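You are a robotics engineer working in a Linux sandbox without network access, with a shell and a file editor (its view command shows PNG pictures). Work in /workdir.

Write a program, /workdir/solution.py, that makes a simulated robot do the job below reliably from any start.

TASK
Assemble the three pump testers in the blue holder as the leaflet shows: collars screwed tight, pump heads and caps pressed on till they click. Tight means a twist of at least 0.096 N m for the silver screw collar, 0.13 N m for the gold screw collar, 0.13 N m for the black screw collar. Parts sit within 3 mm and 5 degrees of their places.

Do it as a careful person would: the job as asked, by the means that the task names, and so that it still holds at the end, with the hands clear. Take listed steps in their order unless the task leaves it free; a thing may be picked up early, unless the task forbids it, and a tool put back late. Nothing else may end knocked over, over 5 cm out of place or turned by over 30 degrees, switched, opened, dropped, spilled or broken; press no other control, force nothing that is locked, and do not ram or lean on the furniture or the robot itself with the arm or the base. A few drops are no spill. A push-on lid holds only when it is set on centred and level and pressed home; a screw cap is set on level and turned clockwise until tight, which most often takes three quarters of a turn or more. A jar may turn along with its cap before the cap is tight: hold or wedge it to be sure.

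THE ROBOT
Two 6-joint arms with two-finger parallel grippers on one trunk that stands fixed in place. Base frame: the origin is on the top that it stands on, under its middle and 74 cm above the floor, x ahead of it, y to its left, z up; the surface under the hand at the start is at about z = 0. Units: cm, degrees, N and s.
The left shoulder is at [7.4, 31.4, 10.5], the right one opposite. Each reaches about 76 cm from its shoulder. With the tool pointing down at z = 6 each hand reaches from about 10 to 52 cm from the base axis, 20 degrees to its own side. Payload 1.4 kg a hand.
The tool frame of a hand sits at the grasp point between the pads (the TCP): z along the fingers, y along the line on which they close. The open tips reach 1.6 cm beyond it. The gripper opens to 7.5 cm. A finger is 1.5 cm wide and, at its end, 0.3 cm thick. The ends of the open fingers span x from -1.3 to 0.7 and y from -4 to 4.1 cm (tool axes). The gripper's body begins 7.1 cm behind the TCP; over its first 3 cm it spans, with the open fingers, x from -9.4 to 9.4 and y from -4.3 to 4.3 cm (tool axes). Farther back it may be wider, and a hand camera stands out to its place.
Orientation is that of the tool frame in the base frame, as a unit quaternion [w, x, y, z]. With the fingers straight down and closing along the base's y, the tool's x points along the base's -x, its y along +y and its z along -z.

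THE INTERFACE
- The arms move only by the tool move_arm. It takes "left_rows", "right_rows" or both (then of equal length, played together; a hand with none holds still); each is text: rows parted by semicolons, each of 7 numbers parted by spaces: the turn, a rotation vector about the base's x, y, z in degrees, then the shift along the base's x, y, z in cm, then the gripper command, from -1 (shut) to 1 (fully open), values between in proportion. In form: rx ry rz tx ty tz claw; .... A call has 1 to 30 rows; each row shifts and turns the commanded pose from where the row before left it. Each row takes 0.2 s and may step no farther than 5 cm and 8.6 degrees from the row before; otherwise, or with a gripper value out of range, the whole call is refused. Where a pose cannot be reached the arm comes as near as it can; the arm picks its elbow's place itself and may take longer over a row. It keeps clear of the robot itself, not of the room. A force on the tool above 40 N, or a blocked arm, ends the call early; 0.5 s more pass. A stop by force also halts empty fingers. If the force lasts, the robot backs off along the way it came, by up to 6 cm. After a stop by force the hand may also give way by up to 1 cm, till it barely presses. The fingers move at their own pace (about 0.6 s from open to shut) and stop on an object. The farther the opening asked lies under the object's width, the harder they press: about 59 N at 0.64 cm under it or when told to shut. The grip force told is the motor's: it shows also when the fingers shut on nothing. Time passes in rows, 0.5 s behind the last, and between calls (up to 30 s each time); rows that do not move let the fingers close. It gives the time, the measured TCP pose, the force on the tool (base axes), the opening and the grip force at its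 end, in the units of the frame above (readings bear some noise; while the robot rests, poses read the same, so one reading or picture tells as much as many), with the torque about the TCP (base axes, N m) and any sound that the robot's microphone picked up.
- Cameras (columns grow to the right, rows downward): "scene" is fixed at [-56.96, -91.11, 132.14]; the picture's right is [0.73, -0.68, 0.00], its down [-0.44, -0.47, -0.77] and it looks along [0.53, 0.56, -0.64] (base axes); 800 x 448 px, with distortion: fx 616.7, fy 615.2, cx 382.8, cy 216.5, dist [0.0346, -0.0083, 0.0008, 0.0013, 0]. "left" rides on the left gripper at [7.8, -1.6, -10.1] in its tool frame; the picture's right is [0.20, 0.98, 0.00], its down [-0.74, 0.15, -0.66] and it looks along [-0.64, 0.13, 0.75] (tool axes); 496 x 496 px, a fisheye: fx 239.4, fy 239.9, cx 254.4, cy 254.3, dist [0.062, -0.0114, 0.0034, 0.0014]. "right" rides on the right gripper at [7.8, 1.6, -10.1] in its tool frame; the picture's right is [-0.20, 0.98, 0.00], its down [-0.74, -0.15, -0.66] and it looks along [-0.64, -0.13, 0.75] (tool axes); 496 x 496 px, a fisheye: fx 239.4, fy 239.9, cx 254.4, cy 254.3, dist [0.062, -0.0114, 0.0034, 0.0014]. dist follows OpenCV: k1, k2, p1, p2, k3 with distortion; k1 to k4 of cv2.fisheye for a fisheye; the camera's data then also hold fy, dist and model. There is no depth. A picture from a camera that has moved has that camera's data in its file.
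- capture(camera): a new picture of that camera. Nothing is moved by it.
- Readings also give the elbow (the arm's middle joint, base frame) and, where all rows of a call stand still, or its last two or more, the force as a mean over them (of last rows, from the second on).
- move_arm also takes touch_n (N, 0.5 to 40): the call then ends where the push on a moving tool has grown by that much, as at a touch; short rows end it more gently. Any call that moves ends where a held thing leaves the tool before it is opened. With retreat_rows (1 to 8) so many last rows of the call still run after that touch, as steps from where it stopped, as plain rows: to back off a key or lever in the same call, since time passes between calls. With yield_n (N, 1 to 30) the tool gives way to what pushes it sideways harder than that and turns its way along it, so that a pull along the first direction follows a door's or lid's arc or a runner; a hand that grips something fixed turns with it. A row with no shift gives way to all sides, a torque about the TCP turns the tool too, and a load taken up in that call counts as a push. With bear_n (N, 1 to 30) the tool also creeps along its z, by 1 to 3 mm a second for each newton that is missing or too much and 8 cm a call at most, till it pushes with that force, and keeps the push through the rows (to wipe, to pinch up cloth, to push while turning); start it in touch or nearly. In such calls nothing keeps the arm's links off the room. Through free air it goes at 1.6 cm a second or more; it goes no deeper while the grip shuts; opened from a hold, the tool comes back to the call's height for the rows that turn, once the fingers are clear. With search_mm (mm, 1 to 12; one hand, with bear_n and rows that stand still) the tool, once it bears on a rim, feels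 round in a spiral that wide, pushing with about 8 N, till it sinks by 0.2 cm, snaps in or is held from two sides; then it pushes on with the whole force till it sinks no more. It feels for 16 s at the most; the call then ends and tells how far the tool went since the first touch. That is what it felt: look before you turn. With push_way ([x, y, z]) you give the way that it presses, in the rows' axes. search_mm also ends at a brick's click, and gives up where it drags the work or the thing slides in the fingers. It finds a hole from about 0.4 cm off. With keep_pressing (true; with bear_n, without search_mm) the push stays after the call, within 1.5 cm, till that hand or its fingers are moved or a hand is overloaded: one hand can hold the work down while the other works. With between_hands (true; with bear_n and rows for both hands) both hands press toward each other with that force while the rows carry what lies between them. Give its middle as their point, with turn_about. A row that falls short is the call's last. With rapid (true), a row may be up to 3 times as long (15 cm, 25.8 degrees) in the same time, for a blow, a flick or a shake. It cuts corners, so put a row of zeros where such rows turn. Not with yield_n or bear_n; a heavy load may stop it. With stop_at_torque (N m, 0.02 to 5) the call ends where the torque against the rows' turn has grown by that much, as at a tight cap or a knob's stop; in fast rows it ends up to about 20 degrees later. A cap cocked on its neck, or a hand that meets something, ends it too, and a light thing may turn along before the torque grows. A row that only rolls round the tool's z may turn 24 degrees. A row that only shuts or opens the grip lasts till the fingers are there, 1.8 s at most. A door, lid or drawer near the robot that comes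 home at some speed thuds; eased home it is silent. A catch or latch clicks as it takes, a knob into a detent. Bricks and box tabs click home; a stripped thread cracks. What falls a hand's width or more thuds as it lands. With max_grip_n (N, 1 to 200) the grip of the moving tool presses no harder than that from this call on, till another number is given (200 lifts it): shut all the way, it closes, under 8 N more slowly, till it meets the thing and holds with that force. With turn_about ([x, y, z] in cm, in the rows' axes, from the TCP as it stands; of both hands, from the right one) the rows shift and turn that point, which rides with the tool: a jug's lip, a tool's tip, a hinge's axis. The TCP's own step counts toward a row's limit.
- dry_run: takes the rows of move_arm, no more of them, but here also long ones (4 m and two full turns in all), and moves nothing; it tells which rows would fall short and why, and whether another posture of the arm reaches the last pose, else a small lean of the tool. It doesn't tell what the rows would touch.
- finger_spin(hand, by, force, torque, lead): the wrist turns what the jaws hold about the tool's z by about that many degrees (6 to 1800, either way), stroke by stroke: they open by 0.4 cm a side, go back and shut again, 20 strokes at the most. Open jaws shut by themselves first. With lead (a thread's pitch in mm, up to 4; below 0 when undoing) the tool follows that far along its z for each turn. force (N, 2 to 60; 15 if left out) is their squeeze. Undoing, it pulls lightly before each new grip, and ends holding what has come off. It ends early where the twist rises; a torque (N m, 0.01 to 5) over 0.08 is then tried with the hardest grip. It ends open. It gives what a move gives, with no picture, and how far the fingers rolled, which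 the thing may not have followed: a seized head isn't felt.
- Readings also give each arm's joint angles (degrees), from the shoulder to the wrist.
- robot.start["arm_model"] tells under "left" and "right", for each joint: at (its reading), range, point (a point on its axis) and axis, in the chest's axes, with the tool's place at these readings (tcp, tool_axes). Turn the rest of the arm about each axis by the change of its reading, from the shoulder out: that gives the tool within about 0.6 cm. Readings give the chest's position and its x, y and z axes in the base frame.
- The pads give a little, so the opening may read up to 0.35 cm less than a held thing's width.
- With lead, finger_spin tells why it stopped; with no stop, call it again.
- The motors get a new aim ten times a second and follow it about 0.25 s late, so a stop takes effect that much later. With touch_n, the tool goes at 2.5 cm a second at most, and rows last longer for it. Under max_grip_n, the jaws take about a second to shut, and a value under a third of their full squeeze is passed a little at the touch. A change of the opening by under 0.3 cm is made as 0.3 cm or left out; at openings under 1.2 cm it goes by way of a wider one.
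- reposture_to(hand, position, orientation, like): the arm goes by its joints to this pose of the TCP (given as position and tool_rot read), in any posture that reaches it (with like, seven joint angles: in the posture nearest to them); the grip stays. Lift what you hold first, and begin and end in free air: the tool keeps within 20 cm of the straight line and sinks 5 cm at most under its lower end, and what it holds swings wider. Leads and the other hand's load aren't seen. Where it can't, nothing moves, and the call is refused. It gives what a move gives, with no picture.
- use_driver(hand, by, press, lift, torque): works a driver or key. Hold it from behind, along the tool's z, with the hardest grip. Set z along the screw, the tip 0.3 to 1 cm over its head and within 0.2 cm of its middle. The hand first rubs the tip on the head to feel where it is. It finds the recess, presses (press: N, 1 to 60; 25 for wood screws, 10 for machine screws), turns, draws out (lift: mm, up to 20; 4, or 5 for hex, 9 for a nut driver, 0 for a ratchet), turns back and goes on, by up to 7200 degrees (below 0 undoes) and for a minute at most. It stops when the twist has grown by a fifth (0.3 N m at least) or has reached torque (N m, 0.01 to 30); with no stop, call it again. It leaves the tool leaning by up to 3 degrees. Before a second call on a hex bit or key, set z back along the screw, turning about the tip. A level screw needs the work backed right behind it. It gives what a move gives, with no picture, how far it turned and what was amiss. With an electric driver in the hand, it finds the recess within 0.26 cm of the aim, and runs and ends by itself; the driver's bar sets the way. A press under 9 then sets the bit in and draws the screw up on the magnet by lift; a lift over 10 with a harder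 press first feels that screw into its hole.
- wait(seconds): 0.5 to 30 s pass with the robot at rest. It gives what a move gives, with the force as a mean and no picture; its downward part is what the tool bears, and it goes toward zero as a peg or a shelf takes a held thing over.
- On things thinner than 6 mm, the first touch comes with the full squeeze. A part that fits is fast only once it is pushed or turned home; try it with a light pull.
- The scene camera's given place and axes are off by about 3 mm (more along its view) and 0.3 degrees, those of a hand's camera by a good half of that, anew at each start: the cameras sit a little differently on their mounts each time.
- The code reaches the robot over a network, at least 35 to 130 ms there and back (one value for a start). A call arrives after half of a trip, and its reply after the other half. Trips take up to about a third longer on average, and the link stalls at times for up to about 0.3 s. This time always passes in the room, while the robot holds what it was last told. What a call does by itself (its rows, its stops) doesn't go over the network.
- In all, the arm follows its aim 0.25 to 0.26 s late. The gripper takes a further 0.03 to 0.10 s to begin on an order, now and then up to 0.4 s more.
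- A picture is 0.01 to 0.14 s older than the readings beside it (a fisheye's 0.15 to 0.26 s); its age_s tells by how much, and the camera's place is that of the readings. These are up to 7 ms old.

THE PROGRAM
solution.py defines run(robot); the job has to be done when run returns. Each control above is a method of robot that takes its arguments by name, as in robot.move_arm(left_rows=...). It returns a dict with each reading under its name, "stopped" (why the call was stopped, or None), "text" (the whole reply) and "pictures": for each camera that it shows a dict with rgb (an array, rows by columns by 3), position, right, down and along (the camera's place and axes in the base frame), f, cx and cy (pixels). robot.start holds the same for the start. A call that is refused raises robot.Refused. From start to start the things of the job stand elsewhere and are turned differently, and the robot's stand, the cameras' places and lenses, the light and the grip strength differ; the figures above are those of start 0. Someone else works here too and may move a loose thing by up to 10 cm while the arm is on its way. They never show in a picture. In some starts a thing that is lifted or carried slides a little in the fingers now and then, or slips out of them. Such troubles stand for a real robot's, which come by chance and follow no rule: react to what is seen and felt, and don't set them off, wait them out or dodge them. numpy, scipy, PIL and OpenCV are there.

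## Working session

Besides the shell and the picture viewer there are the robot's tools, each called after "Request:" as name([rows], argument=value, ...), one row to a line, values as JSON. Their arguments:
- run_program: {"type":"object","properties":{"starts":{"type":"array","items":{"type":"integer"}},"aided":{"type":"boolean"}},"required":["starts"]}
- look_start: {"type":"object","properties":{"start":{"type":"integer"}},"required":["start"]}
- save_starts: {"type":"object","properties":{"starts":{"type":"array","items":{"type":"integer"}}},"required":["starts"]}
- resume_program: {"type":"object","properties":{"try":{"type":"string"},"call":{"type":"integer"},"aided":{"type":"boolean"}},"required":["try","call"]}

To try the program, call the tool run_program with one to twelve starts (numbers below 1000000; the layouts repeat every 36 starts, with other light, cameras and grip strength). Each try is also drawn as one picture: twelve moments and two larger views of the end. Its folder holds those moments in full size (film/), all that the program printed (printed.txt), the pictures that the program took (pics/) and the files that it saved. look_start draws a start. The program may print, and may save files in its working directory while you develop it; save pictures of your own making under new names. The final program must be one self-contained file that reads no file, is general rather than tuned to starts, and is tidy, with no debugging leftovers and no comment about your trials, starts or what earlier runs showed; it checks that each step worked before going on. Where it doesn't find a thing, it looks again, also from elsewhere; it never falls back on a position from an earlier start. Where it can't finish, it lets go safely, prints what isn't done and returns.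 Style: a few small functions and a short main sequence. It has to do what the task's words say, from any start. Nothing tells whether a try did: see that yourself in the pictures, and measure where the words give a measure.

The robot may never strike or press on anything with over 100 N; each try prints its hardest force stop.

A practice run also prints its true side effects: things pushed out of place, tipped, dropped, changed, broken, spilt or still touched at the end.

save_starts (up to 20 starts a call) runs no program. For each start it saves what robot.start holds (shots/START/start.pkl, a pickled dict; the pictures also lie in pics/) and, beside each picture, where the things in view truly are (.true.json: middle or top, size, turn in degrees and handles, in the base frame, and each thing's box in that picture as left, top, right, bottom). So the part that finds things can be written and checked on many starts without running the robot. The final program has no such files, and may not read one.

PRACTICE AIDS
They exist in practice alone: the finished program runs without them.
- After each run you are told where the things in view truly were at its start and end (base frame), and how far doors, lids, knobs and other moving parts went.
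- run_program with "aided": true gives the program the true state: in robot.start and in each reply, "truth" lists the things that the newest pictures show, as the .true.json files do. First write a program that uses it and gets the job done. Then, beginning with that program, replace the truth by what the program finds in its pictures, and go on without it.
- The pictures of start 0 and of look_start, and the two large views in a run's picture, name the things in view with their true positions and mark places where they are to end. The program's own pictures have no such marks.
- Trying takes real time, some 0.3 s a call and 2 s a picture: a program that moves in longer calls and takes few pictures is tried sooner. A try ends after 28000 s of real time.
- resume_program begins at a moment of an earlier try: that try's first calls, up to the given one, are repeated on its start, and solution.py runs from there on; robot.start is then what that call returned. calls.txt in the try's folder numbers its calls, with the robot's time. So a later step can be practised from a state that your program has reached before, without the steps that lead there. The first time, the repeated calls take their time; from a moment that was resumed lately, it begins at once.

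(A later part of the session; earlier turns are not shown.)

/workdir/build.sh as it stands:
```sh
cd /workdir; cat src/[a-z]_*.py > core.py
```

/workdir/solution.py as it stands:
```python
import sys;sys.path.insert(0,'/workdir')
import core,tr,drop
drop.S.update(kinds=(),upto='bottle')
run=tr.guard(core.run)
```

```bash
cd /workdir; cat src/f_plan.py src/h_main.py
```

```text
# ---------------------------------------------------------------- planning grasps

SPINS = np.arange(0, 360, 7.5) * DEG
PITCHES = np.arange(-125, 126, 5) * DEG
BEST_PITCH = {"bottle": 15, "pump": 30, "collar": 15, "head": 15, "cap": 55}
PRESSED = ("head", "cap")
PLAY = 1.2  # how much wider than a part the fingers open


@dataclass
class Move:
    """One carry: the arm, its hold on the part where it lies, and the part's next place."""
    arm: Arm
    grasp: Grasp
    pitch: float
    spin: float
    goal: Part
    score: float
    index: tuple  # of the hold among the scores


def tool_pose(part, grasp, spin, pitch):
    """The tool's pose when it holds a part."""
    R = part.R @ attitude(spin, pitch, grasp.roll) @ turn(2, grasp.twist)
    return part.p + part.R[:, 2] * grasp.height - R @ (GRIP + grasp.short * UP), R


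def hold_room(cell, arm, part, p, R, width, rise, more=()):
    """How safe tool poses on a part are (0 to 1), from its place up to a height above it."""
    rises = 0, rise / 2, rise
    stack = [other for other in cell.parts if other.tester is part.tester and (
        other.kind == part.kind or other.p is not None and norm((other.p - part.p)[:2]) < 1)]
    hand, solids = hand_balls(arm.side, width + PLAY), cell.solids(arm, stack) + list(more)
    hand = hand[hand[:, 3] > 0.46] if part.kind == "pump" else hand
    slack = np.min([arm.slack(inverse(arm.shoulder, p + UP * z, R)) for z in (-0.5, *rises)], 0)
    score = np.minimum(0.3 + slack / (9 * DEG), 1) * (slack > 0)
    for z in rises:
        if (left := score > 0).any():
            q = inverse(arm.shoulder, p[left] + UP * z, R[left])
            allowed = 0.25 + 0.75 * allowed_room(arm.side, arm.to_motors(q), width + PLAY)
            score[left] = np.minimum(score[left], (np.minimum(clearance(arm.shoulder, q, hand, solids), allowed) + cell.leeway) / 1.65)
    if part.on_table and (left := score > 0).any():  # the camera should see it from above
        near = [solid for solid in solids if solid.distance(part.middle) < 9]
        score[left] *= 1 - 0.6 * behind(near, part.middle, p[left] + R[left] @ arm.mount[0] + 4 * UP)
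    elif part.kind in PRESSED and (left := score > 0).any():
        strength = np.minimum(arm.strength(inverse(arm.shoulder, p[left], R[left]), width) / 36, 1)
        score[left] *= 0.05 + 0.95 * strength ** 3 if part.engaged else 0.7 + 0.3 * strength
    return np.maximum(score, 0)


def novelty(cell, arm, part, p, R):
    """A factor that counts against tool poses like those in which the part has given trouble."""
    factor = np.ones(len(p))
    for name, other, p0, R0 in cell.tried:
        if name == str(part) and other is arm:
            factor *= 1 - 0.4 * np.exp(-(norm(log(R @ R0.T)) / (20 * DEG)) ** 2) * (norm(p - p0) < 3)
    return factor


def hold_scores(cell, part, more=()):
    """How good each hold (arm, grasp, spin, pitch) on a part is, for taking it from its place or setting it there."""
    spin, pitch = grid(SPINS, PITCHES).T
    best = (15 if part.engaged else BEST_PITCH[part.kind]) * DEG
    scores = np.zeros((2, len(part.grasps()), len(spin)))
    for (a, arm), (g, grasp) in product(enumerate(cell.arms), enumerate(part.grasps())):
        p, R = tool_pose(part, grasp, spin, pitch)
        fits = (np.abs(R[:, 2, 1]) < (0.72 if part.toppled else 0.3)) & (R[:, 2, 2] < 0.05) & (part.on_table or g == 0)
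        fits &= np.cos(4 * spin) > 0.999 if part.kind == "bottle" and grasp.width == part.tester.width else True
        fits &= (pitch > 0) & (pitch < 100 * DEG) if part.toppled and grasp.width == part.tester.neck else True
        fits &= np.abs(np.sin(pitch)) > 0.999 if grasp.twist else True
        fits &= abs(part.R[2, 2]) > 0.5 or not grasp.roll
        fits &= np.abs(pitch - 20 * DEG) < 16 * DEG if part.kind == "collar" and not part.on_table else True
        if part.on_table:
            liking = (0.7 - 0.3 * R[:, 2, 2]) * (1 - np.abs(R[:, 2, 1])) * (1 - 0.15 * min(g, 1) - 0.1 * grasp.twist)
        else:
            liking = np.maximum(1 - 0.7 * np.abs(pitch - best), 0.6 - 0.4 * np.abs(pitch + best))
        if fits.any():
            room = hold_room(cell, arm, part, p[fits], R[fits], grasp.width, part.rise, more)
            scores[a, g, fits] = room * np.maximum(liking[fits], 0) * novelty(cell, arm, part, p[fits], R[fits])
    return scores.reshape(2, -1, len(SPINS), len(PITCHES))


def best_move(cell, here, there, goal):
    """The move with the best hold that suits two places. A standing round part may arrive spun any way."""
    apart = np.subtract.outer(SPINS, SPINS)[..., None]
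    alike = np.cos(2 * apart) > 0.999 if goal.kind == "bottle" else np.ones(apart.shape)
    here, there = here[:, :, :, None], there[:, :, None]
    both = (0.8 * np.minimum(here, there) + 0.2 * here * there) * alike
    arm, grasp, spin, _, pitch = np.unravel_index(both.argmax(), both.shape)
    return Move(cell.arms[arm], goal.grasps()[grasp], PITCHES[pitch], SPINS[spin], goal, both.max(), (arm, grasp, spin, pitch))


def leave(cell, part, move):
    """How good a hold can be at best, for the room that the controller leaves it. Near the robot's body a dry run tells."""
    arm, opening = move.arm, move.grasp.width + PLAY
    p, R = tool_pose(part, move.grasp, move.spin, move.pitch)
    shifts = np.vstack([vec(1, 0.5, 0)[:, None] * part.rise * UP] + [r * turn(2, np.arange(4) * np.pi / 2)[..., 0] for r in (0.25, 0.6)])
    q = arm.to_motors(inverse(arm.shoulder, p + shifts, R))
    q = np.clip(np.where(np.isnan(q), q[2], q), LOWEST, HIGHEST)
    if allowed_room(arm.side, q, opening).min() > 1.5 and abs(q[2, 0]) < 75 * DEG:
        return 1.0
    cell.park(cell.arms[arm is cell.arms[0]])
    outside = np.clip(q[0] * vec(0.8, 1, 1, 1, 1, 1) - vec(0, 0.15, 0.3, 0, 0, 0), LOWEST, HIGHEST)
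    barred = arm.barred(np.vstack([np.linspace(arm.aim, outside, 7)[1:], (outside + q[0]) / 2, q]), opening)
    return min([0 if k < 10 else 0.04 if k < 14 else 0.15 for k in barred if k > 6], default=1.0)


def feasible_move(cell, part, here, there, goal):
    """The best move whose hold the controller allows; those that it does not are marked down in the scores."""
    while (move := best_move(cell, here, there, goal)).score > 0:
        if here[move.index] <= (most := leave(cell, part, move)):
            break
        here[move.index] = most
    return move


def free_spots(cell, part, count=45):
    """Copies of a part that rest on the bare table, well away from all else."""
    spots = RANDOM.uniform((16, cell.holder[1] - 45, 1), (40, cell.holder[1] + 45, 1), (60 * count, 3))
    room = np.min([solid.distance(spots) for solid in cell.furniture() + cell.part_solids([part])], 0)
    nearest = max([np.eye(3), turn(1, np.pi / 2), turn(1, np.pi)], key=lambda R: -abs(R[2, 2] - part.R[2, 2]))
    stances = [nearest, nearest, np.eye(3)] + [turn(1, np.pi / 2)] * int(part.R[2, 2] < -0.5 or part.kind == "cap")
    if part.toppled:
        stances = [np.eye(3), turn(1, np.pi / 2), turn(0, np.pi / 2)]
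    spots = spots[np.argsort(-np.minimum(room, 7.5), kind="stable")][:count]
    return [part.resting(spot, turn(2, RANDOM.uniform(0, 2 * np.pi)) @ stances[k % len(stances)])
            for k, spot in enumerate(spots)]


def direct_move(cell, part):
    seat, here = part.seated(cell), hold_scores(cell, part)
    return feasible_move(cell, part, here, here if part.engaged else hold_scores(cell, seat), seat)


def relay_move(cell, part, more=()):
    """The best move to a spot on the table from which the part is easier to seat."""
    seat, moves = part.seated(cell), []
    here, there = hold_scores(cell, part), hold_scores(cell, seat)
    for spot in free_spots(cell, part):
        at = hold_scores(cell, spot, more)
        moves.append(feasible_move(cell, part, here, at, spot))
        onward = best_move(cell, at, there, seat).score + 0.05 * at.max()
        moves[-1].score = 0.5 * min(moves[-1].score, onward) + 0.1 * moves[-1].score * onward
    return max(moves, key=lambda move: move.score)


def making_room(cell, part):
    """The moves that take a loose neighbour out of the way to a part, each with that neighbour."""
    before, keep_free = hold_scores(cell, part).max(), [post(*part.middle[:2], 12, 5)]
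    for other in cell.parts:
        if other is not part and other.p is not None and other.on_table and norm(other.middle - part.middle) < 22:
            p, other.p = other.p, None
            after = hold_scores(cell, part).max()
            other.p = p
            if after > 1.5 * before + 0.1:
                move = relay_move(cell, other, keep_free)
                move.score = min(move.score, 0.5 * after)
                yield other, move


def choose(cell, parts):
    """The part that is best taken next to get on with the parts of one step, and its move."""
    options = [(part, direct_move(cell, part)) for part in parts]
    if max(move.score for _, move in options) < 0.42:
        options += [(part, relay_move(cell, part)) for part in parts if part.kind != "pump" and not part.engaged]
    if max(move.score for _, move in options) < 0.12:
        options += [option for part in parts for option in making_room(cell, part)]
    part, move = max(options, key=lambda option: option[1].score)
    if move.score < 0.02 and cell.leeway < 0.8:
        cell.leeway += 0.2
        return choose(cell, parts)
    if move.score <= 0:
        cell.leeway = LEEWAY
        if part.on_table and not part.missed:
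            raise part.lost("cannot be reached where it seems to be")
        raise Hopeless(f"there is no way to take hold of the {part}")
    return part, move


def hemmed_in(cell):
    """A small part that is better moved out of its corner before the testers stand in the way, and that move."""
    testers = [solid for part in cell.parts for solid in part.seated(cell).solids()]
    for part in cell.parts:
        if part.kind != "bottle" and part.p is not None and part.on_table:
            later = hold_scores(cell, part, testers).max()
            if later < 0.4 and hold_scores(cell, part).max() > later + 0.12:
                return part, relay_move(cell, part, testers)
    return None


def placing(cell, arm, goal):
    """The best way for the arm to bring the part that it holds to a goal: its score, and the goal spun to suit."""
    spun = goal.R @ turn(2, (0, np.pi) if goal.kind == "bottle" else SPINS)
    R = spun @ arm.held.R.T
    p = goal.p - R @ arm.held.p
    way = np.nan_to_num(norm(inverse(arm.shoulder, p, R) - arm.joints()))
    scores = hold_room(cell, arm, goal, p, R, arm.width, goal.rise) * (1 - 0.04 * way) * (1 - np.abs(R[:, 2, 1]))
    scores *= novelty(cell, arm, goal, p, R)
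    return scores.max(), Part(goal.kind, goal.tester, goal.p, spun[scores.argmax()])


# ---------------------------------------------------------------- the job

def explore(cell):
    """Calibrates both arms on the holder, then finds the leaflet and the parts."""
    find_holder(cell)
    for arm in cell.arms:
        calibrate_arm(cell, arm)
        survey(cell, arm, table_points(cell, arm), cell.views)
    for view in cell.views:
        edges = fit_holder(cell, view, np.repeat([0.5 * DEG, 0.3], 3))[1]
        view.edges = edges if len(edges) > 100 else []
    calibrate(cell, matching_rays(cell.views))
    find_fixtures(cell)
    for part in cell.parts:
        if part.kind == "pump":
            part.go(part.racked(cell))
    find_parts(cell, [part for part in cell.parts if part.p is None], cell.views)
    cell.unknown_height, cell.views = 0, []


def fell_home(cell, part):
    """Whether a part that slipped out over its seat, or over the rack, has dropped in there."""
    seat = part.seated(cell)
    for home in [seat] + [part.racked(cell)] * (part.kind == "pump"):
        if norm((part.missed[0] - home.p)[:2]) < 2 and part.missed[0][2] > home.middle[2]:
            part.go(home)
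            if shows(cell, part, tries=2):
                part.engaged = home is seat
                return True
            part.p = None
    return False


def look_round(cell, centre, radius, views):
    """Adds to the views till they show the table round a point."""
    for arm in sorted(cell.arms, key=lambda arm: arm.is_parked):
        points = table_points(cell, arm)
        points = points[norm((points - centre)[:, :2]) < radius]
        if len(points) > 8:
            survey(cell, arm, points, views)


def find_bottle(cell, bottle, views):
    """Gives a pose to a bottle, however it has come to lie, if its paint shows in the pictures."""
    spots = [spot for height in (2, 5) for spot in painted_spots(cell, bottle, views, cell.furniture(), height)[:2]]
    guess, score = max((tumbled(cell, bottle, spot, views) for spot in spots), key=lambda found: found[1], default=(None, 0))
    if score > 0.6:
        for arm in sorted(cell.arms, key=lambda arm: abs(arm.shoulder[1] - guess.p[1])):
            survey(cell, arm, guess.middle + grid(*[(-3, 0, 3)] * 2, (0, 2)), views)
        guess, score = tumbled(cell, bottle, guess.middle, views)
    if score > 0.92:
        bottle.go(guess)
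        orient(cell, bottle, views)


def follow_knocks(cell, fallen, views):
    """Looks for the loose parts round a fallen one that the pictures no longer show at their places."""
    for part in cell.parts:
        if part is not fallen and part.p is not None and part.on_table and norm(part.middle - fallen.middle) < 22:
            hiding, before = cell.furniture() + cell.part_solids([part]), part.placed(np.zeros(3), np.eye(3))
            if len(near := best_views(views, part.middle, hiding, 3)) > 1 and weigh(part, near, 0.75, hiding)[1] < 0.33:
                part.lost("is knocked away", fell=True)
                if part.kind != "bottle":
                    find_parts(cell, [part], views, True, 0.45)
                    part.go(before if part.p is None else part)


def search(cell, part):
    """Looks for a lost part, first round where it was and then all over the table."""
    cell.unknown_height = part.tester.height + 0.4 if part.kind == "bottle" else 4
    views = []
    for radius, enough in (13, 0.36), (25, 0.36), (200, 0.36), (200, 0.27):
        look_round(cell, *(part.missed[0], radius) if part.missed else (UP, 200), views)
        if part.kind == "bottle":
            find_bottle(cell, part, views)
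        else:
            find_parts(cell, [part], views, part.fell or radius > 13, enough)
        if part.p is not None:
            height, cell.unknown_height = cell.unknown_height, 0
            if part.kind == "bottle":
                return follow_knocks(cell, part, views)
            if hold_scores(cell, part).max() > 0:
                return
            part.p, cell.unknown_height = None, height
    raise Hopeless(f"the {part} is not to be found")


def back_off(cell):
    """After a trouble: lifts the working hand clear, and puts down what it holds."""
    for arm in cell.arms:
        if arm.is_parked:
            continue
        if not arm.part and arm.opening == 0:
            release(arm, 4.5)
        else:
            arm.lift(arm.part.seated(cell).rise + 0.5 if arm.part else 4.5)
        if part := arm.part:
            has_slid(cell, arm)
            spots = [part.racked(cell)] if part.kind == "pump" else free_spots(cell, part)
            set_down(cell, arm, max(spots, key=lambda spot: placing(cell, arm, spot)[0]))
            if part.fell and part.kind == "bottle":
                raise part.lost("may lie otherwise than thought", fell=True)


def next_move(cell, parts):
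    """Makes one carry toward getting the parts of a step seated."""
    while part := next((part for part in cell.parts if part.p is None), None):
        if not (part.fell and part.kind != "bottle" and fell_home(cell, part)):
            search(cell, part)
    for part in parts:
        if part.engaged and not part.done:
            part.go(part.seated(cell).moved(sideways(REST[part.kind] / 2 * UP)))
    early = hemmed_in(cell) if not any(part.done for part in cell.parts) else None
    part, move = early or choose(cell, [part for part in parts if part.fell] or parts)
    pick(cell, part, move)
    if move.goal.on_table:
        set_down(cell, move.arm, move.goal)
    else:
        seat(cell, move.arm, part)


def assemble(cell):
    """Works through the leaflet's steps, and tries again where something goes wrong."""
    troubled = False
    for _ in range(45):
        if not (left := [part for part in cell.parts if not part.done]):
            return
        try:
            if troubled:
                back_off(cell)
            troubled = False
            next_move(cell, [part for part in left if part.kind == left[0].kind])
        except Trouble as trouble:
            print(f"Trying again: {trouble}.")
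            troubled = True
    raise Hopeless("too many tries")


def wind_up(cell):
    """Puts down what is still held, and parks both arms."""
    for _ in range(3):
        try:
            back_off(cell)
            for arm in cell.arms:
                cell.park(arm)
            return
        except Trouble as trouble:
            print(f"While clearing the hands: {trouble}.")


def run(robot):
    cell = Cell(robot)
    cell.parts = [Part(kind, tester) for kind in KINDS for tester in TESTERS]
    try:
        explore(cell)
        assemble(cell)
    except (Trouble, Hopeless) as trouble:
        print(f"Stopping: {trouble}.")
    wind_up(cell)
    left = [str(part) for part in cell.parts if not part.done]
    print("Not done: " + ", ".join(left) if left else "All three testers are assembled.")
```

```bash
cd /workdir; cat src/g_skills.py
```

```text
# ---------------------------------------------------------------- taking a part

SQUEEZE = {"bottle": 35, "pump": 45, "collar": 55, "head": 55, "cap": 15}
FLANGED = ("pump", "collar")
SLIDES = grid(np.arange(-8, 9) * 0.075, (-0.08, 0, 0.08), np.arange(-38, 15) * 0.075)  # along the pads, across them, up
SLIDE_PROOF = {"bottle": 0.13, "pump": 0.08, "collar": 0.1, "cap": 0.13}  # how much better a slide has to fit a picture


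def locate(cell, part, view):
    """Corrects a part's place from a close picture; tells whether the picture shows it."""
    hiding = cell.furniture() + cell.part_solids([part])
    reach = 1.5 if part.on_table else 0.7
    ranges, steps, guesses = [reach * MOTIONS[0], reach * MOTIONS[1]], [25, 25], [part]
    if part.kind == "bottle" or abs(part.R[2, 2]) < 0.5:
        ranges, steps = ranges + [20 * DEG * MOTIONS[5]], steps + [9]
        if part.kind == "head":  # from afar, a lying head looks much the same whichever way it points
            guesses += [part.moved(angle * DEG * MOTIONS[5]) for angle in (-45, 45, 90)]
    seen, score = max((fit(guess, view, ranges, steps, hiding) for guess in guesses), key=lambda found: found[1])
    if score + 0.45 * paint_fit(seen, view, hiding if part.on_table else ()) < 0.36:
        return False
    part.go(seen)
    orient(cell, part, [view])
    return True


def hover(cell, part, move, height):
    """Takes the open fingers over a part; gives the tool's pose for the grasp."""
    p, R = tool_pose(part, move.grasp, move.spin, move.pitch)
    cell.tried.append((str(part), move.arm, p, R))
    move.arm.opening = move.grasp.width + PLAY
    cell.go(move.arm, p + height * UP, R)
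    return p, R


def approach(cell, part, move):
    """Brings the open fingers round a part; gives the picture from just above, and whether it showed the part."""
    arm, height = move.arm, min(part.rise, 5)
    planned = hover(cell, part, move, height)
    view = arm.look()
    if not (seen := locate(cell, part, view)) and part.on_table:
        raise part.lost("is not where it was")
    p, R = tool_pose(part, move.grasp, move.spin, move.pitch)
    if norm(p - planned[0]) > 1.2 or norm(log(R @ planned[1].T)) > 15 * DEG:
        raise Trouble(f"the {part} lies otherwise than thought")
    arm.settle(p + height * UP, R, 0.3, 2)
    if norm(arm.miss(p + height * UP, R)[:3]) > 1.05:
        raise Trouble(f"the hand does not line up over the {part}")
    arm.settle(p, R, 0.12, 5)
    if norm(arm.miss(p, R)[:3] / vec(0.45, 0.45, 0.8)) > 1:
        raise part.eludes("is not reached by the fingers")
    return view, seen


def measure_hold(cell, arm, part, before):
    """Sees how a part sits in the fingers; the picture from before the grasp helps to tell the depth."""
    view = arm.look()
    p, R = arm.pose()
    level, across = unit(np.cross(UP, R[:, 1])), R[:, 1]
    centred = part.moved(sideways(across * ((p - part.middle) @ across)))
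    seen, score = fit(centred, view, [sideways(0.45 * level), sideways(0.12 * across)], (13, 3), cell.furniture())
    seen = seen if score > 0.12 else centred
    along = (seen.p - centred.p) @ level
    slopes = [ray @ level / ray[2] for ray in p + R @ GRIP - [before.t, view.t]]
    best, up = np.linalg.lstsq([[1, -slopes[0]], [1, -slopes[1]], [0, 0.75]], [0, along, 0], rcond=None)[0]
    part.go(seen.moved(sideways((best - along) * level + up * UP)))
    arm.hold(part)


def pick(cell, part, move):
    """Grips a part and lifts it clear."""
    arm, rise = move.arm, part.rise
    view, seen = approach(cell, part, move)
    across = tool_pose(part, move.grasp, move.spin, move.pitch)[1][:, 1]
    arm.grip(0, SQUEEZE[part.kind])
    if part.kind in FLANGED and part.R[2, 2] > 0.9 and not (part.engaged or move.grasp.roll) and arm.width > move.grasp.width:
        arm.grip(move.grasp.width + PLAY)  # they are on its flange, so it stands higher up the line of sight than thought
        part.go(part.moved(sideways(0.4 * (view.t - part.p) / (view.t - part.p)[2])))
        arm.settle(*tool_pose(part, move.grasp, move.spin, move.pitch), 0.12, 3)
        arm.grip(0, SQUEEZE[part.kind])
    if not -0.5 < arm.width - move.grasp.width < (0.45 if part.engaged or move.grasp.roll else 0.2):
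        raise part.eludes("is not held by the fingers") if seen else part.lost("is gone", fell=True)
    if not part.engaged:
        part.go(part.moved(np.r_[0, 0, 0, np.cross(across, arm.pose()[1][:, 1])]))
        measure_hold(cell, arm, part, view)
        arm.lift(rise)


def has_slid(cell, arm, refit=False):
    """Sees whether the part has slid or swung in the fingers, and notes it if so. They hide too much of a head."""
    if (part := arm.part).kind == "head":
        return False
    view, (p, R), hiding = arm.look(), arm.pose(), cell.part_solids([part])
    shifts = SLIDES @ [unit(np.cross(UP, R[:, 1])), R[:, 1], UP]
    scores = edge_fit(part, view, shifts @ MOTIONS[:3], hiding) - 0.1 * np.minimum(norm(shifts), 1) ** 2
    seen, gain = part.moved(sideways(shifts[scores.argmax()])), scores.max() - scores[norm(shifts) < 0.25].max()
    slid = gain > SLIDE_PROOF[part.kind] and (part.kind != "bottle" or norm(seen.p - part.p) > 0.45)
    if scores.max() < 0.2:
        tilts = np.arange(-50, 51, 2.5)[:, None] * DEG * R[:, 1]
        swings = np.c_[(exp(tilts) - np.eye(3)) @ (part.middle - p - R @ GRIP), tilts]
        swings = np.vstack([swings + z * MOTIONS[2] for z in np.arange(-1.2, 0.7, 0.1)])
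        if (scores := edge_fit(part, view, swings, hiding)).max() > 0.3:
            seen, slid = part.moved(swings[scores.argmax()]), True
    if slid or refit and scores.max() > 0.2:
        part.go(seen)
        arm.hold(part)
    return slid


# ---------------------------------------------------------------- seating a part

REST = {"bottle": 0, "pump": 0, "collar": 0.6, "head": 0.1, "cap": 0.1}  # above its seat, before it is fastened
OVERHANG = {"bottle": 0.08, "collar": -0.08, "head": 0.07, "cap": 0.22}  # toward the camera, beyond where it seems to be
OFFSETS = 0.04 * grid(range(-30, 31), range(-20, 21)).reshape(61, 41, 2)  # of a seat from where it is seen: along, across
FIRM_SQUEEZE = 36
SCREWING_SQUEEZE = 21  # the fingers slip before the thread can come to harm


def as_seen(cell, view, part):
    """A part that is fixed to the holder, moved to where a picture shows the holder to be."""
    nudge, edges = fit_holder(cell, view, np.repeat([0.3 * DEG, 0.2], 3))
    Rc, t = nudged(view, nudge * (len(edges) > 25))
    return Part(part.kind, part.tester, view.t + view.R @ Rc.T @ (part.p - t), part.R)


def stack_lean(cell, view, goal, seen):
    """How the parts below a goal lean in their pocket: the shift for each cm above the holder."""
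    leans = grid(*[np.linspace(-4, 4, 33) * DEG] * 2, [0])
    turns, pivot = np.cross(UP, leans), seen.p + (HOLDER_TOP - goal.p[2]) * UP
    scores = -0.02 * (norm(leans) / (2 * DEG)) ** 2
    for part in cell.parts:
        if part.tester is goal.tester and part.done:
            shifted = part.placed(seen.p - goal.p, np.eye(3))
            motions = np.c_[np.cross(turns, shifted.middle - pivot), turns]
            scores += edge_fit(shifted, view, motions, cell.furniture() + cell.part_solids([part]))
    return leans[scores.argmax()]


def carry(cell, arm, goal):
    """Takes the held part over a goal; gives the goal, spun to suit the hold."""
    for _ in range(3):
        score, spun = placing(cell, arm, goal)
        if score <= 0:
            raise Trouble(f"no room to put the {goal} down as it is held")
        cell.go(arm, *arm.bringing(spun, goal.rise))
        if not has_slid(cell, arm, refit=goal.kind == "bottle"):
            return spun
    raise Trouble(f"the {goal} does not stay still in the fingers")


def height_over(arm, goal):
    return (arm.part.p - goal.p)[2]


def lower(arm, goal, floor, steps=(0.6,)):
    """Lowers the held part over a goal till it rests on something or gets to a floor; gives its height."""
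    for step in steps:
        height, before = height_over(arm, goal), np.inf
        while floor < height < before - 0.25:
            arm.line(*arm.bringing(goal, max(height - step, floor - step / 2)), 0.25, 0, FADE[4:])
            height, before = height_over(arm, goal), height
    return height


def hand_axes(arm, goal):
    """The level directions, over a goal, toward the hand's camera and along the line on which the fingers close."""
    closing = arm.bringing(goal)[1][:, 1]
    return np.array([np.cross(UP, closing), closing])


def beside(arm, goal, along, across):
    return goal.moved(sideways(vec(along, across) @ hand_axes(arm, goal)))


def room_over(cell, arm, goal, height):
    p, R = arm.bringing(goal, height)
    return hold_room(cell, arm, goal, p[None], R[None], arm.width, 0.5)[0]


def touch_down(cell, arm, goal):
    """Sets the held part on the ledge beside the opening; gives by how much it lands higher than thought."""
    (aside, height), errors = goal.ledge(), []
    way = max((1, -1), key=lambda way: room_over(cell, arm, beside(arm, goal, 0, way * aside), height))
    for more in (0, 0.35, -0.35):
        spot = beside(arm, goal, 0, way * (aside + more))
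        arm.settle(*arm.bringing(spot, height + 0.9), 0.15, 3)
        errors.append(lower(arm, spot, height - 1, (0.6, 1)) - height)
        arm.line(*arm.bringing(spot, height + max(errors[-1], 0) + 0.6), fade=[0])
        if errors[-1] > -0.5:
            break
    return max(errors) * (abs(max(errors)) < 1)


def gauge(cell, arm, goal):
    """The goal as it is seen from close by and felt. An error in height shows one along the line of sight."""
    height, axes = goal.ledge()[1], hand_axes(arm, goal)
    arm.settle(*arm.bringing(goal, height + 0.9), 0.3, 2)
    view = arm.look()
    seen = as_seen(cell, view, goal)
    lean = axes @ stack_lean(cell, view, goal, seen) * (goal.p[2] + height - HOLDER_TOP)
    seen = beside(arm, seen, *lean * vec(0.45, 1.15))
    error, ray = touch_down(cell, arm, seen), view.t - arm.part.p
    along = 0.75 * np.clip(ray @ axes[0] / max(ray[2], 1), -0.8, 0.8) * np.clip(error, -0.6, 0.6)
    seen = beside(arm, seen.moved(sideways(error * UP)), along - OVERHANG[goal.kind], 0.07 * (goal.kind == "collar"))
    arm.line(*arm.bringing(seen, height + 0.6), fade=[0])
    return seen


def peck(arm, goal, gate, drop):
    """Lowers the held part gently from just above an edge; gives how far it gets past."""
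    arm.settle(*arm.bringing(goal, gate + 0.25 + min(drop, 2) / 3), 0.1, 2)
    return gate - lower(arm, goal, gate - 0.7 * drop)


def coax(arm, goal, gate, drop):
    """Bears lightly on a part that sticks, and nudges it about; gives the last aim, and how far it is past the edge."""
    for nudge in (0, 0), (0.17, 0), (-0.17, 0), (0, 0.17), (0, -0.17):
        aim = beside(arm, goal, *nudge)
        arm.line(*arm.bringing(aim, height_over(arm, goal) - 0.4), 0.25, 2.5, FADE[4:])
        if (depth := gate - height_over(arm, goal) - 0.08) > drop / 2:
            break
    return aim, depth


def offset(arm, goal):
    return hand_axes(arm, goal) @ (arm.part.p - goal.p)


def passing(at, play):
    """For each offset that a seat may have, the chance that a part gets past its edge at a given offset."""
    return 0.9 / (1 + (norm(OFFSETS - at) / play) ** 4)


def feel_in(cell, arm, goal, belief, gate, drop, play):
    """Gets the held part past an edge; gives the goal as it was felt, or None.

    Each try goes where the seat is likeliest to be, and its outcome updates the belief about the seat's offset.
    """
    stalls, drift = [0.0], np.zeros(2)
    for k in range(18):
        spot = OFFSETS.reshape(-1, 2)[cv2.GaussianBlur(belief, (0, 0), 15 * play).argmax()]
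        aim, usual = beside(arm, goal, *spot - drift), np.median(stalls)
        stalls.append(depth := peck(arm, aim, gate, drop))
        at = offset(arm, goal)
        outcome, drift = (1 - passing(at, play)) * (1 - 0.7 * passing(spot, play)), np.clip(drift + 0.4 * (at - spot), -0.3, 0.3)
        if abs(depth) <= drop / 2 and not -0.2 < depth - usual < 0.12 and goal.kind != "pump":
            outcome = 0.5 + passing(at, 1.5 * play) if depth > usual and k else outcome
            aim, depth = coax(arm, aim, gate, drop)
        if goal.kind != "collar" and (depth > drop / 2 or k % 4 == 1) and has_slid(cell, arm) or depth < -drop / 2:
            break
        belief *= passing(offset(arm, goal), play) if depth > drop / 2 else outcome
        if depth > drop / 2:
            return aim
        arm.line(*arm.bringing(aim, gate + 0.25 + min(drop, 2) / 3), fade=[0])
    return None


def goes_in(cell, arm, goal):
    """Lowers the held part into its seat; tells whether it has come to rest there."""
    rest, seen = REST[goal.kind], gauge(cell, arm, goal) if goal.kind != "pump" else None
    belief = (1 + norm(OFFSETS / vec(0.33 if goal.kind == "cap" else 0.24, 0.2)) ** 2) ** -2.0
    for gate in goal.gates():
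        if goal.kind == "pump":
            arm.settle(*arm.bringing(goal, gate[0] + 0.9), 0.3, 2)
            seen = as_seen(cell, arm.look(), goal)
        if not (felt := feel_in(cell, arm, seen, belief, *gate)):
            return False
    if lower(arm, felt, rest - 0.8) > rest + 0.45:
        arm.line(*arm.bringing(felt, rest), 0.5, 8)
    return (-0.09 if goal.kind == "head" else -0.6) < height_over(arm, felt) - rest < 0.9  # a head sinks deeper beside its stem


def insert(cell, arm, goal):
    """Takes the held part to a seat and puts it in, starting afresh from above if it does not go."""
    for _ in range(4 if goal.kind == "pump" else 2):
        spun = carry(cell, arm, goal)
        cell.tried.append((str(goal), arm, *arm.bringing(spun)))
        arm.grip(0, max(SQUEEZE[goal.kind], FIRM_SQUEEZE))
        if goes_in(cell, arm, spun):
            return
        arm.lift(goal.rise - height_over(arm, goal))
    if goal.kind == "head" and arm.part.fell:  # its two ends look alike, so it may have landed the other way up
        arm.part.go(arm.part.moved(np.r_[0, 0, 0, np.pi * arm.part.R[:, 0]]))
        arm.hold(arm.part)
    raise Trouble(f"the {goal} does not go in")


def press(arm, part):
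    """Pushes the gripped part down harder and harder, as far as the posture allows, till it clicks."""
    arm.grip(0, max(SQUEEZE[part.kind], FIRM_SQUEEZE))
    (p, R), most = arm.pose(), arm.strength(arm.joints()[None], arm.width)[0]
    for force in PRESSES:
        if arm.clicked or force > most or norm(arm.force) > 36 or arm.push(vec(*p[:2], arm.pose()[0][2]), R, force):
            break
    if not arm.clicked:
        raise Trouble(f"the {part} does not click")


def stroke(arm, axis, p, R, start, end, twist):
    """Turns the gripped collar clockwise; gives the angle reached, and whether the collar withstands the twist."""
    angle, width, firm, wary = start, arm.width, 0, 0
    while angle > end + DEG and firm < 3 and arm.width > width - 0.3:
        ahead = max(angle - (4 if wary else 20) * DEG, end)
        arm.orbit(axis, p, R, angle, ahead, 2.5)
        angle, lag = ahead, (arm.aim - arm.motors - arm.bias)[5] * STIFFNESS[5]
        wary = 6 if min(lag, arm.moment[2]) > 0.17 else max(wary - 1, 0)
        firm += min(lag, arm.moment[2]) > twist
    return angle, firm >= 2


def screw(cell, arm, collar):
    """Turns the gripped collar, stroke by stroke, till it is tight; a stop that comes early is tried again."""
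    (p, R), axis, width = arm.pose(), collar.p, collar.tester.collar
    angles = np.arange(-240, 241, 5) * DEG
    T = turn(2, angles)
    blocked = angles[hold_room(cell, arm, collar, axis + T @ (p - axis), T @ R, width, 0.6) < 0.4]
    last, first = blocked[blocked < 0].max() + 5 * DEG, blocked[blocked > 0].min() - 5 * DEG
    start, stops, limit = 0.0, 0, collar.turned + 1300 * DEG
    while collar.turned < limit and first - last > 30 * DEG:
        arm.grip(0, SCREWING_SQUEEZE + np.clip(collar.turned - 14.5, 0, 6))
        if not -0.5 < arm.width - width < 0.45:
            raise Trouble(f"the fingers do not hold the {collar}")
        end, tight = stroke(arm, axis, p, R, start, last, 0.1 + 1.4 * collar.tester.twist)
        sunk = 0.3 / (2 * np.pi) * np.diff(np.minimum(collar.turned + vec(0, start - end), 4 * np.pi))[0]
        collar.turned, p, stops = collar.turned + start - end, p - sunk * UP, tight * (stops + 1)
        if stops > (0 if collar.turned > 650 * DEG else 2):
            return
        arm.push(*arm.pose(), 0)
        arm.grip(width + PLAY)
        arm.orbit(axis, p, R, end, start := first)
        arm.settle(axis + turn(2, first) @ (p - axis), turn(2, first) @ R, 0.12, 3)
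    collar.turned = 0.0
    raise Trouble(f"the {collar} does not get tight")


def release(arm, height):
    """Eases off, opens the fingers (wider if the arm may drift) and draws them up."""
    p, R = arm.pose()
    arm.push(p, R, 0)
    arm.grip(min(max(arm.width, 1) + PLAY * (2.5 if arm.adrift else 1), FULL_OPENING))
    if arm.adrift:
        arm.regain()
        arm.line(p, R)
    arm.lift(height)


def shows(cell, part, arm=None, tries=4):
    """Whether a part shows at its place in the holder or the rack, if need be from other sides."""
    for k in range(tries):
        if k or arm is None:
            move = direct_move(cell, part)
            hover(cell, part, move, min(part.rise, 4))
            arm = move.arm
        view = arm.look()
        ranges, hiding = [0.6 * MOTIONS[2], sideways(0.2 * view.R[:, 0])], cell.furniture() + cell.part_solids([part])
        seen, score = fit(as_seen(cell, view, part), view, ranges, (13, 5), hiding)
        if score > 0.26 and score + 0.45 * paint_fit(seen, view) > 0.37:
            return True
    return False


def seat(cell, arm, part):
    """Brings the gripped part to its seat and fastens it there."""
    goal, arm.clicked = part.seated(cell), False
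    if not part.engaged:
        insert(cell, arm, goal)
    arm.part, part.engaged = None, True
    if part.kind == "collar":
        screw(cell, arm, part)
    elif part.kind in PRESSED:
        press(arm, part)
    part.go(goal)
    part.done, cell.leeway = True, LEEWAY
    release(arm, min(part.rise, 4))
    if part.kind not in PRESSED and not shows(cell, part, arm):
        raise part.lost("does not show at its seat", fell=True)


def set_down(cell, arm, spot):
    """Stands or lays the held part on the table, or hangs a pump back in its rack."""
    part = arm.part
    if spot.on_table:
        spot = carry(cell, arm, spot)
        arm.settle(*arm.bringing(spot, 0.6), 0.15, 3)
        lower(arm, spot, -1.5)
        spot = part.resting(part.middle, spot.R)
    else:
        insert(cell, arm, spot)
    release(arm, 4)
    part.go(spot)
```

```bash
cd /workdir; sh build.sh; cp core.py solution.py; cp core.py final_v2.py; rm -rf src_old14; cp -r src src_old14; python -c "import solution; print('ok')"
```

```text
ok
```

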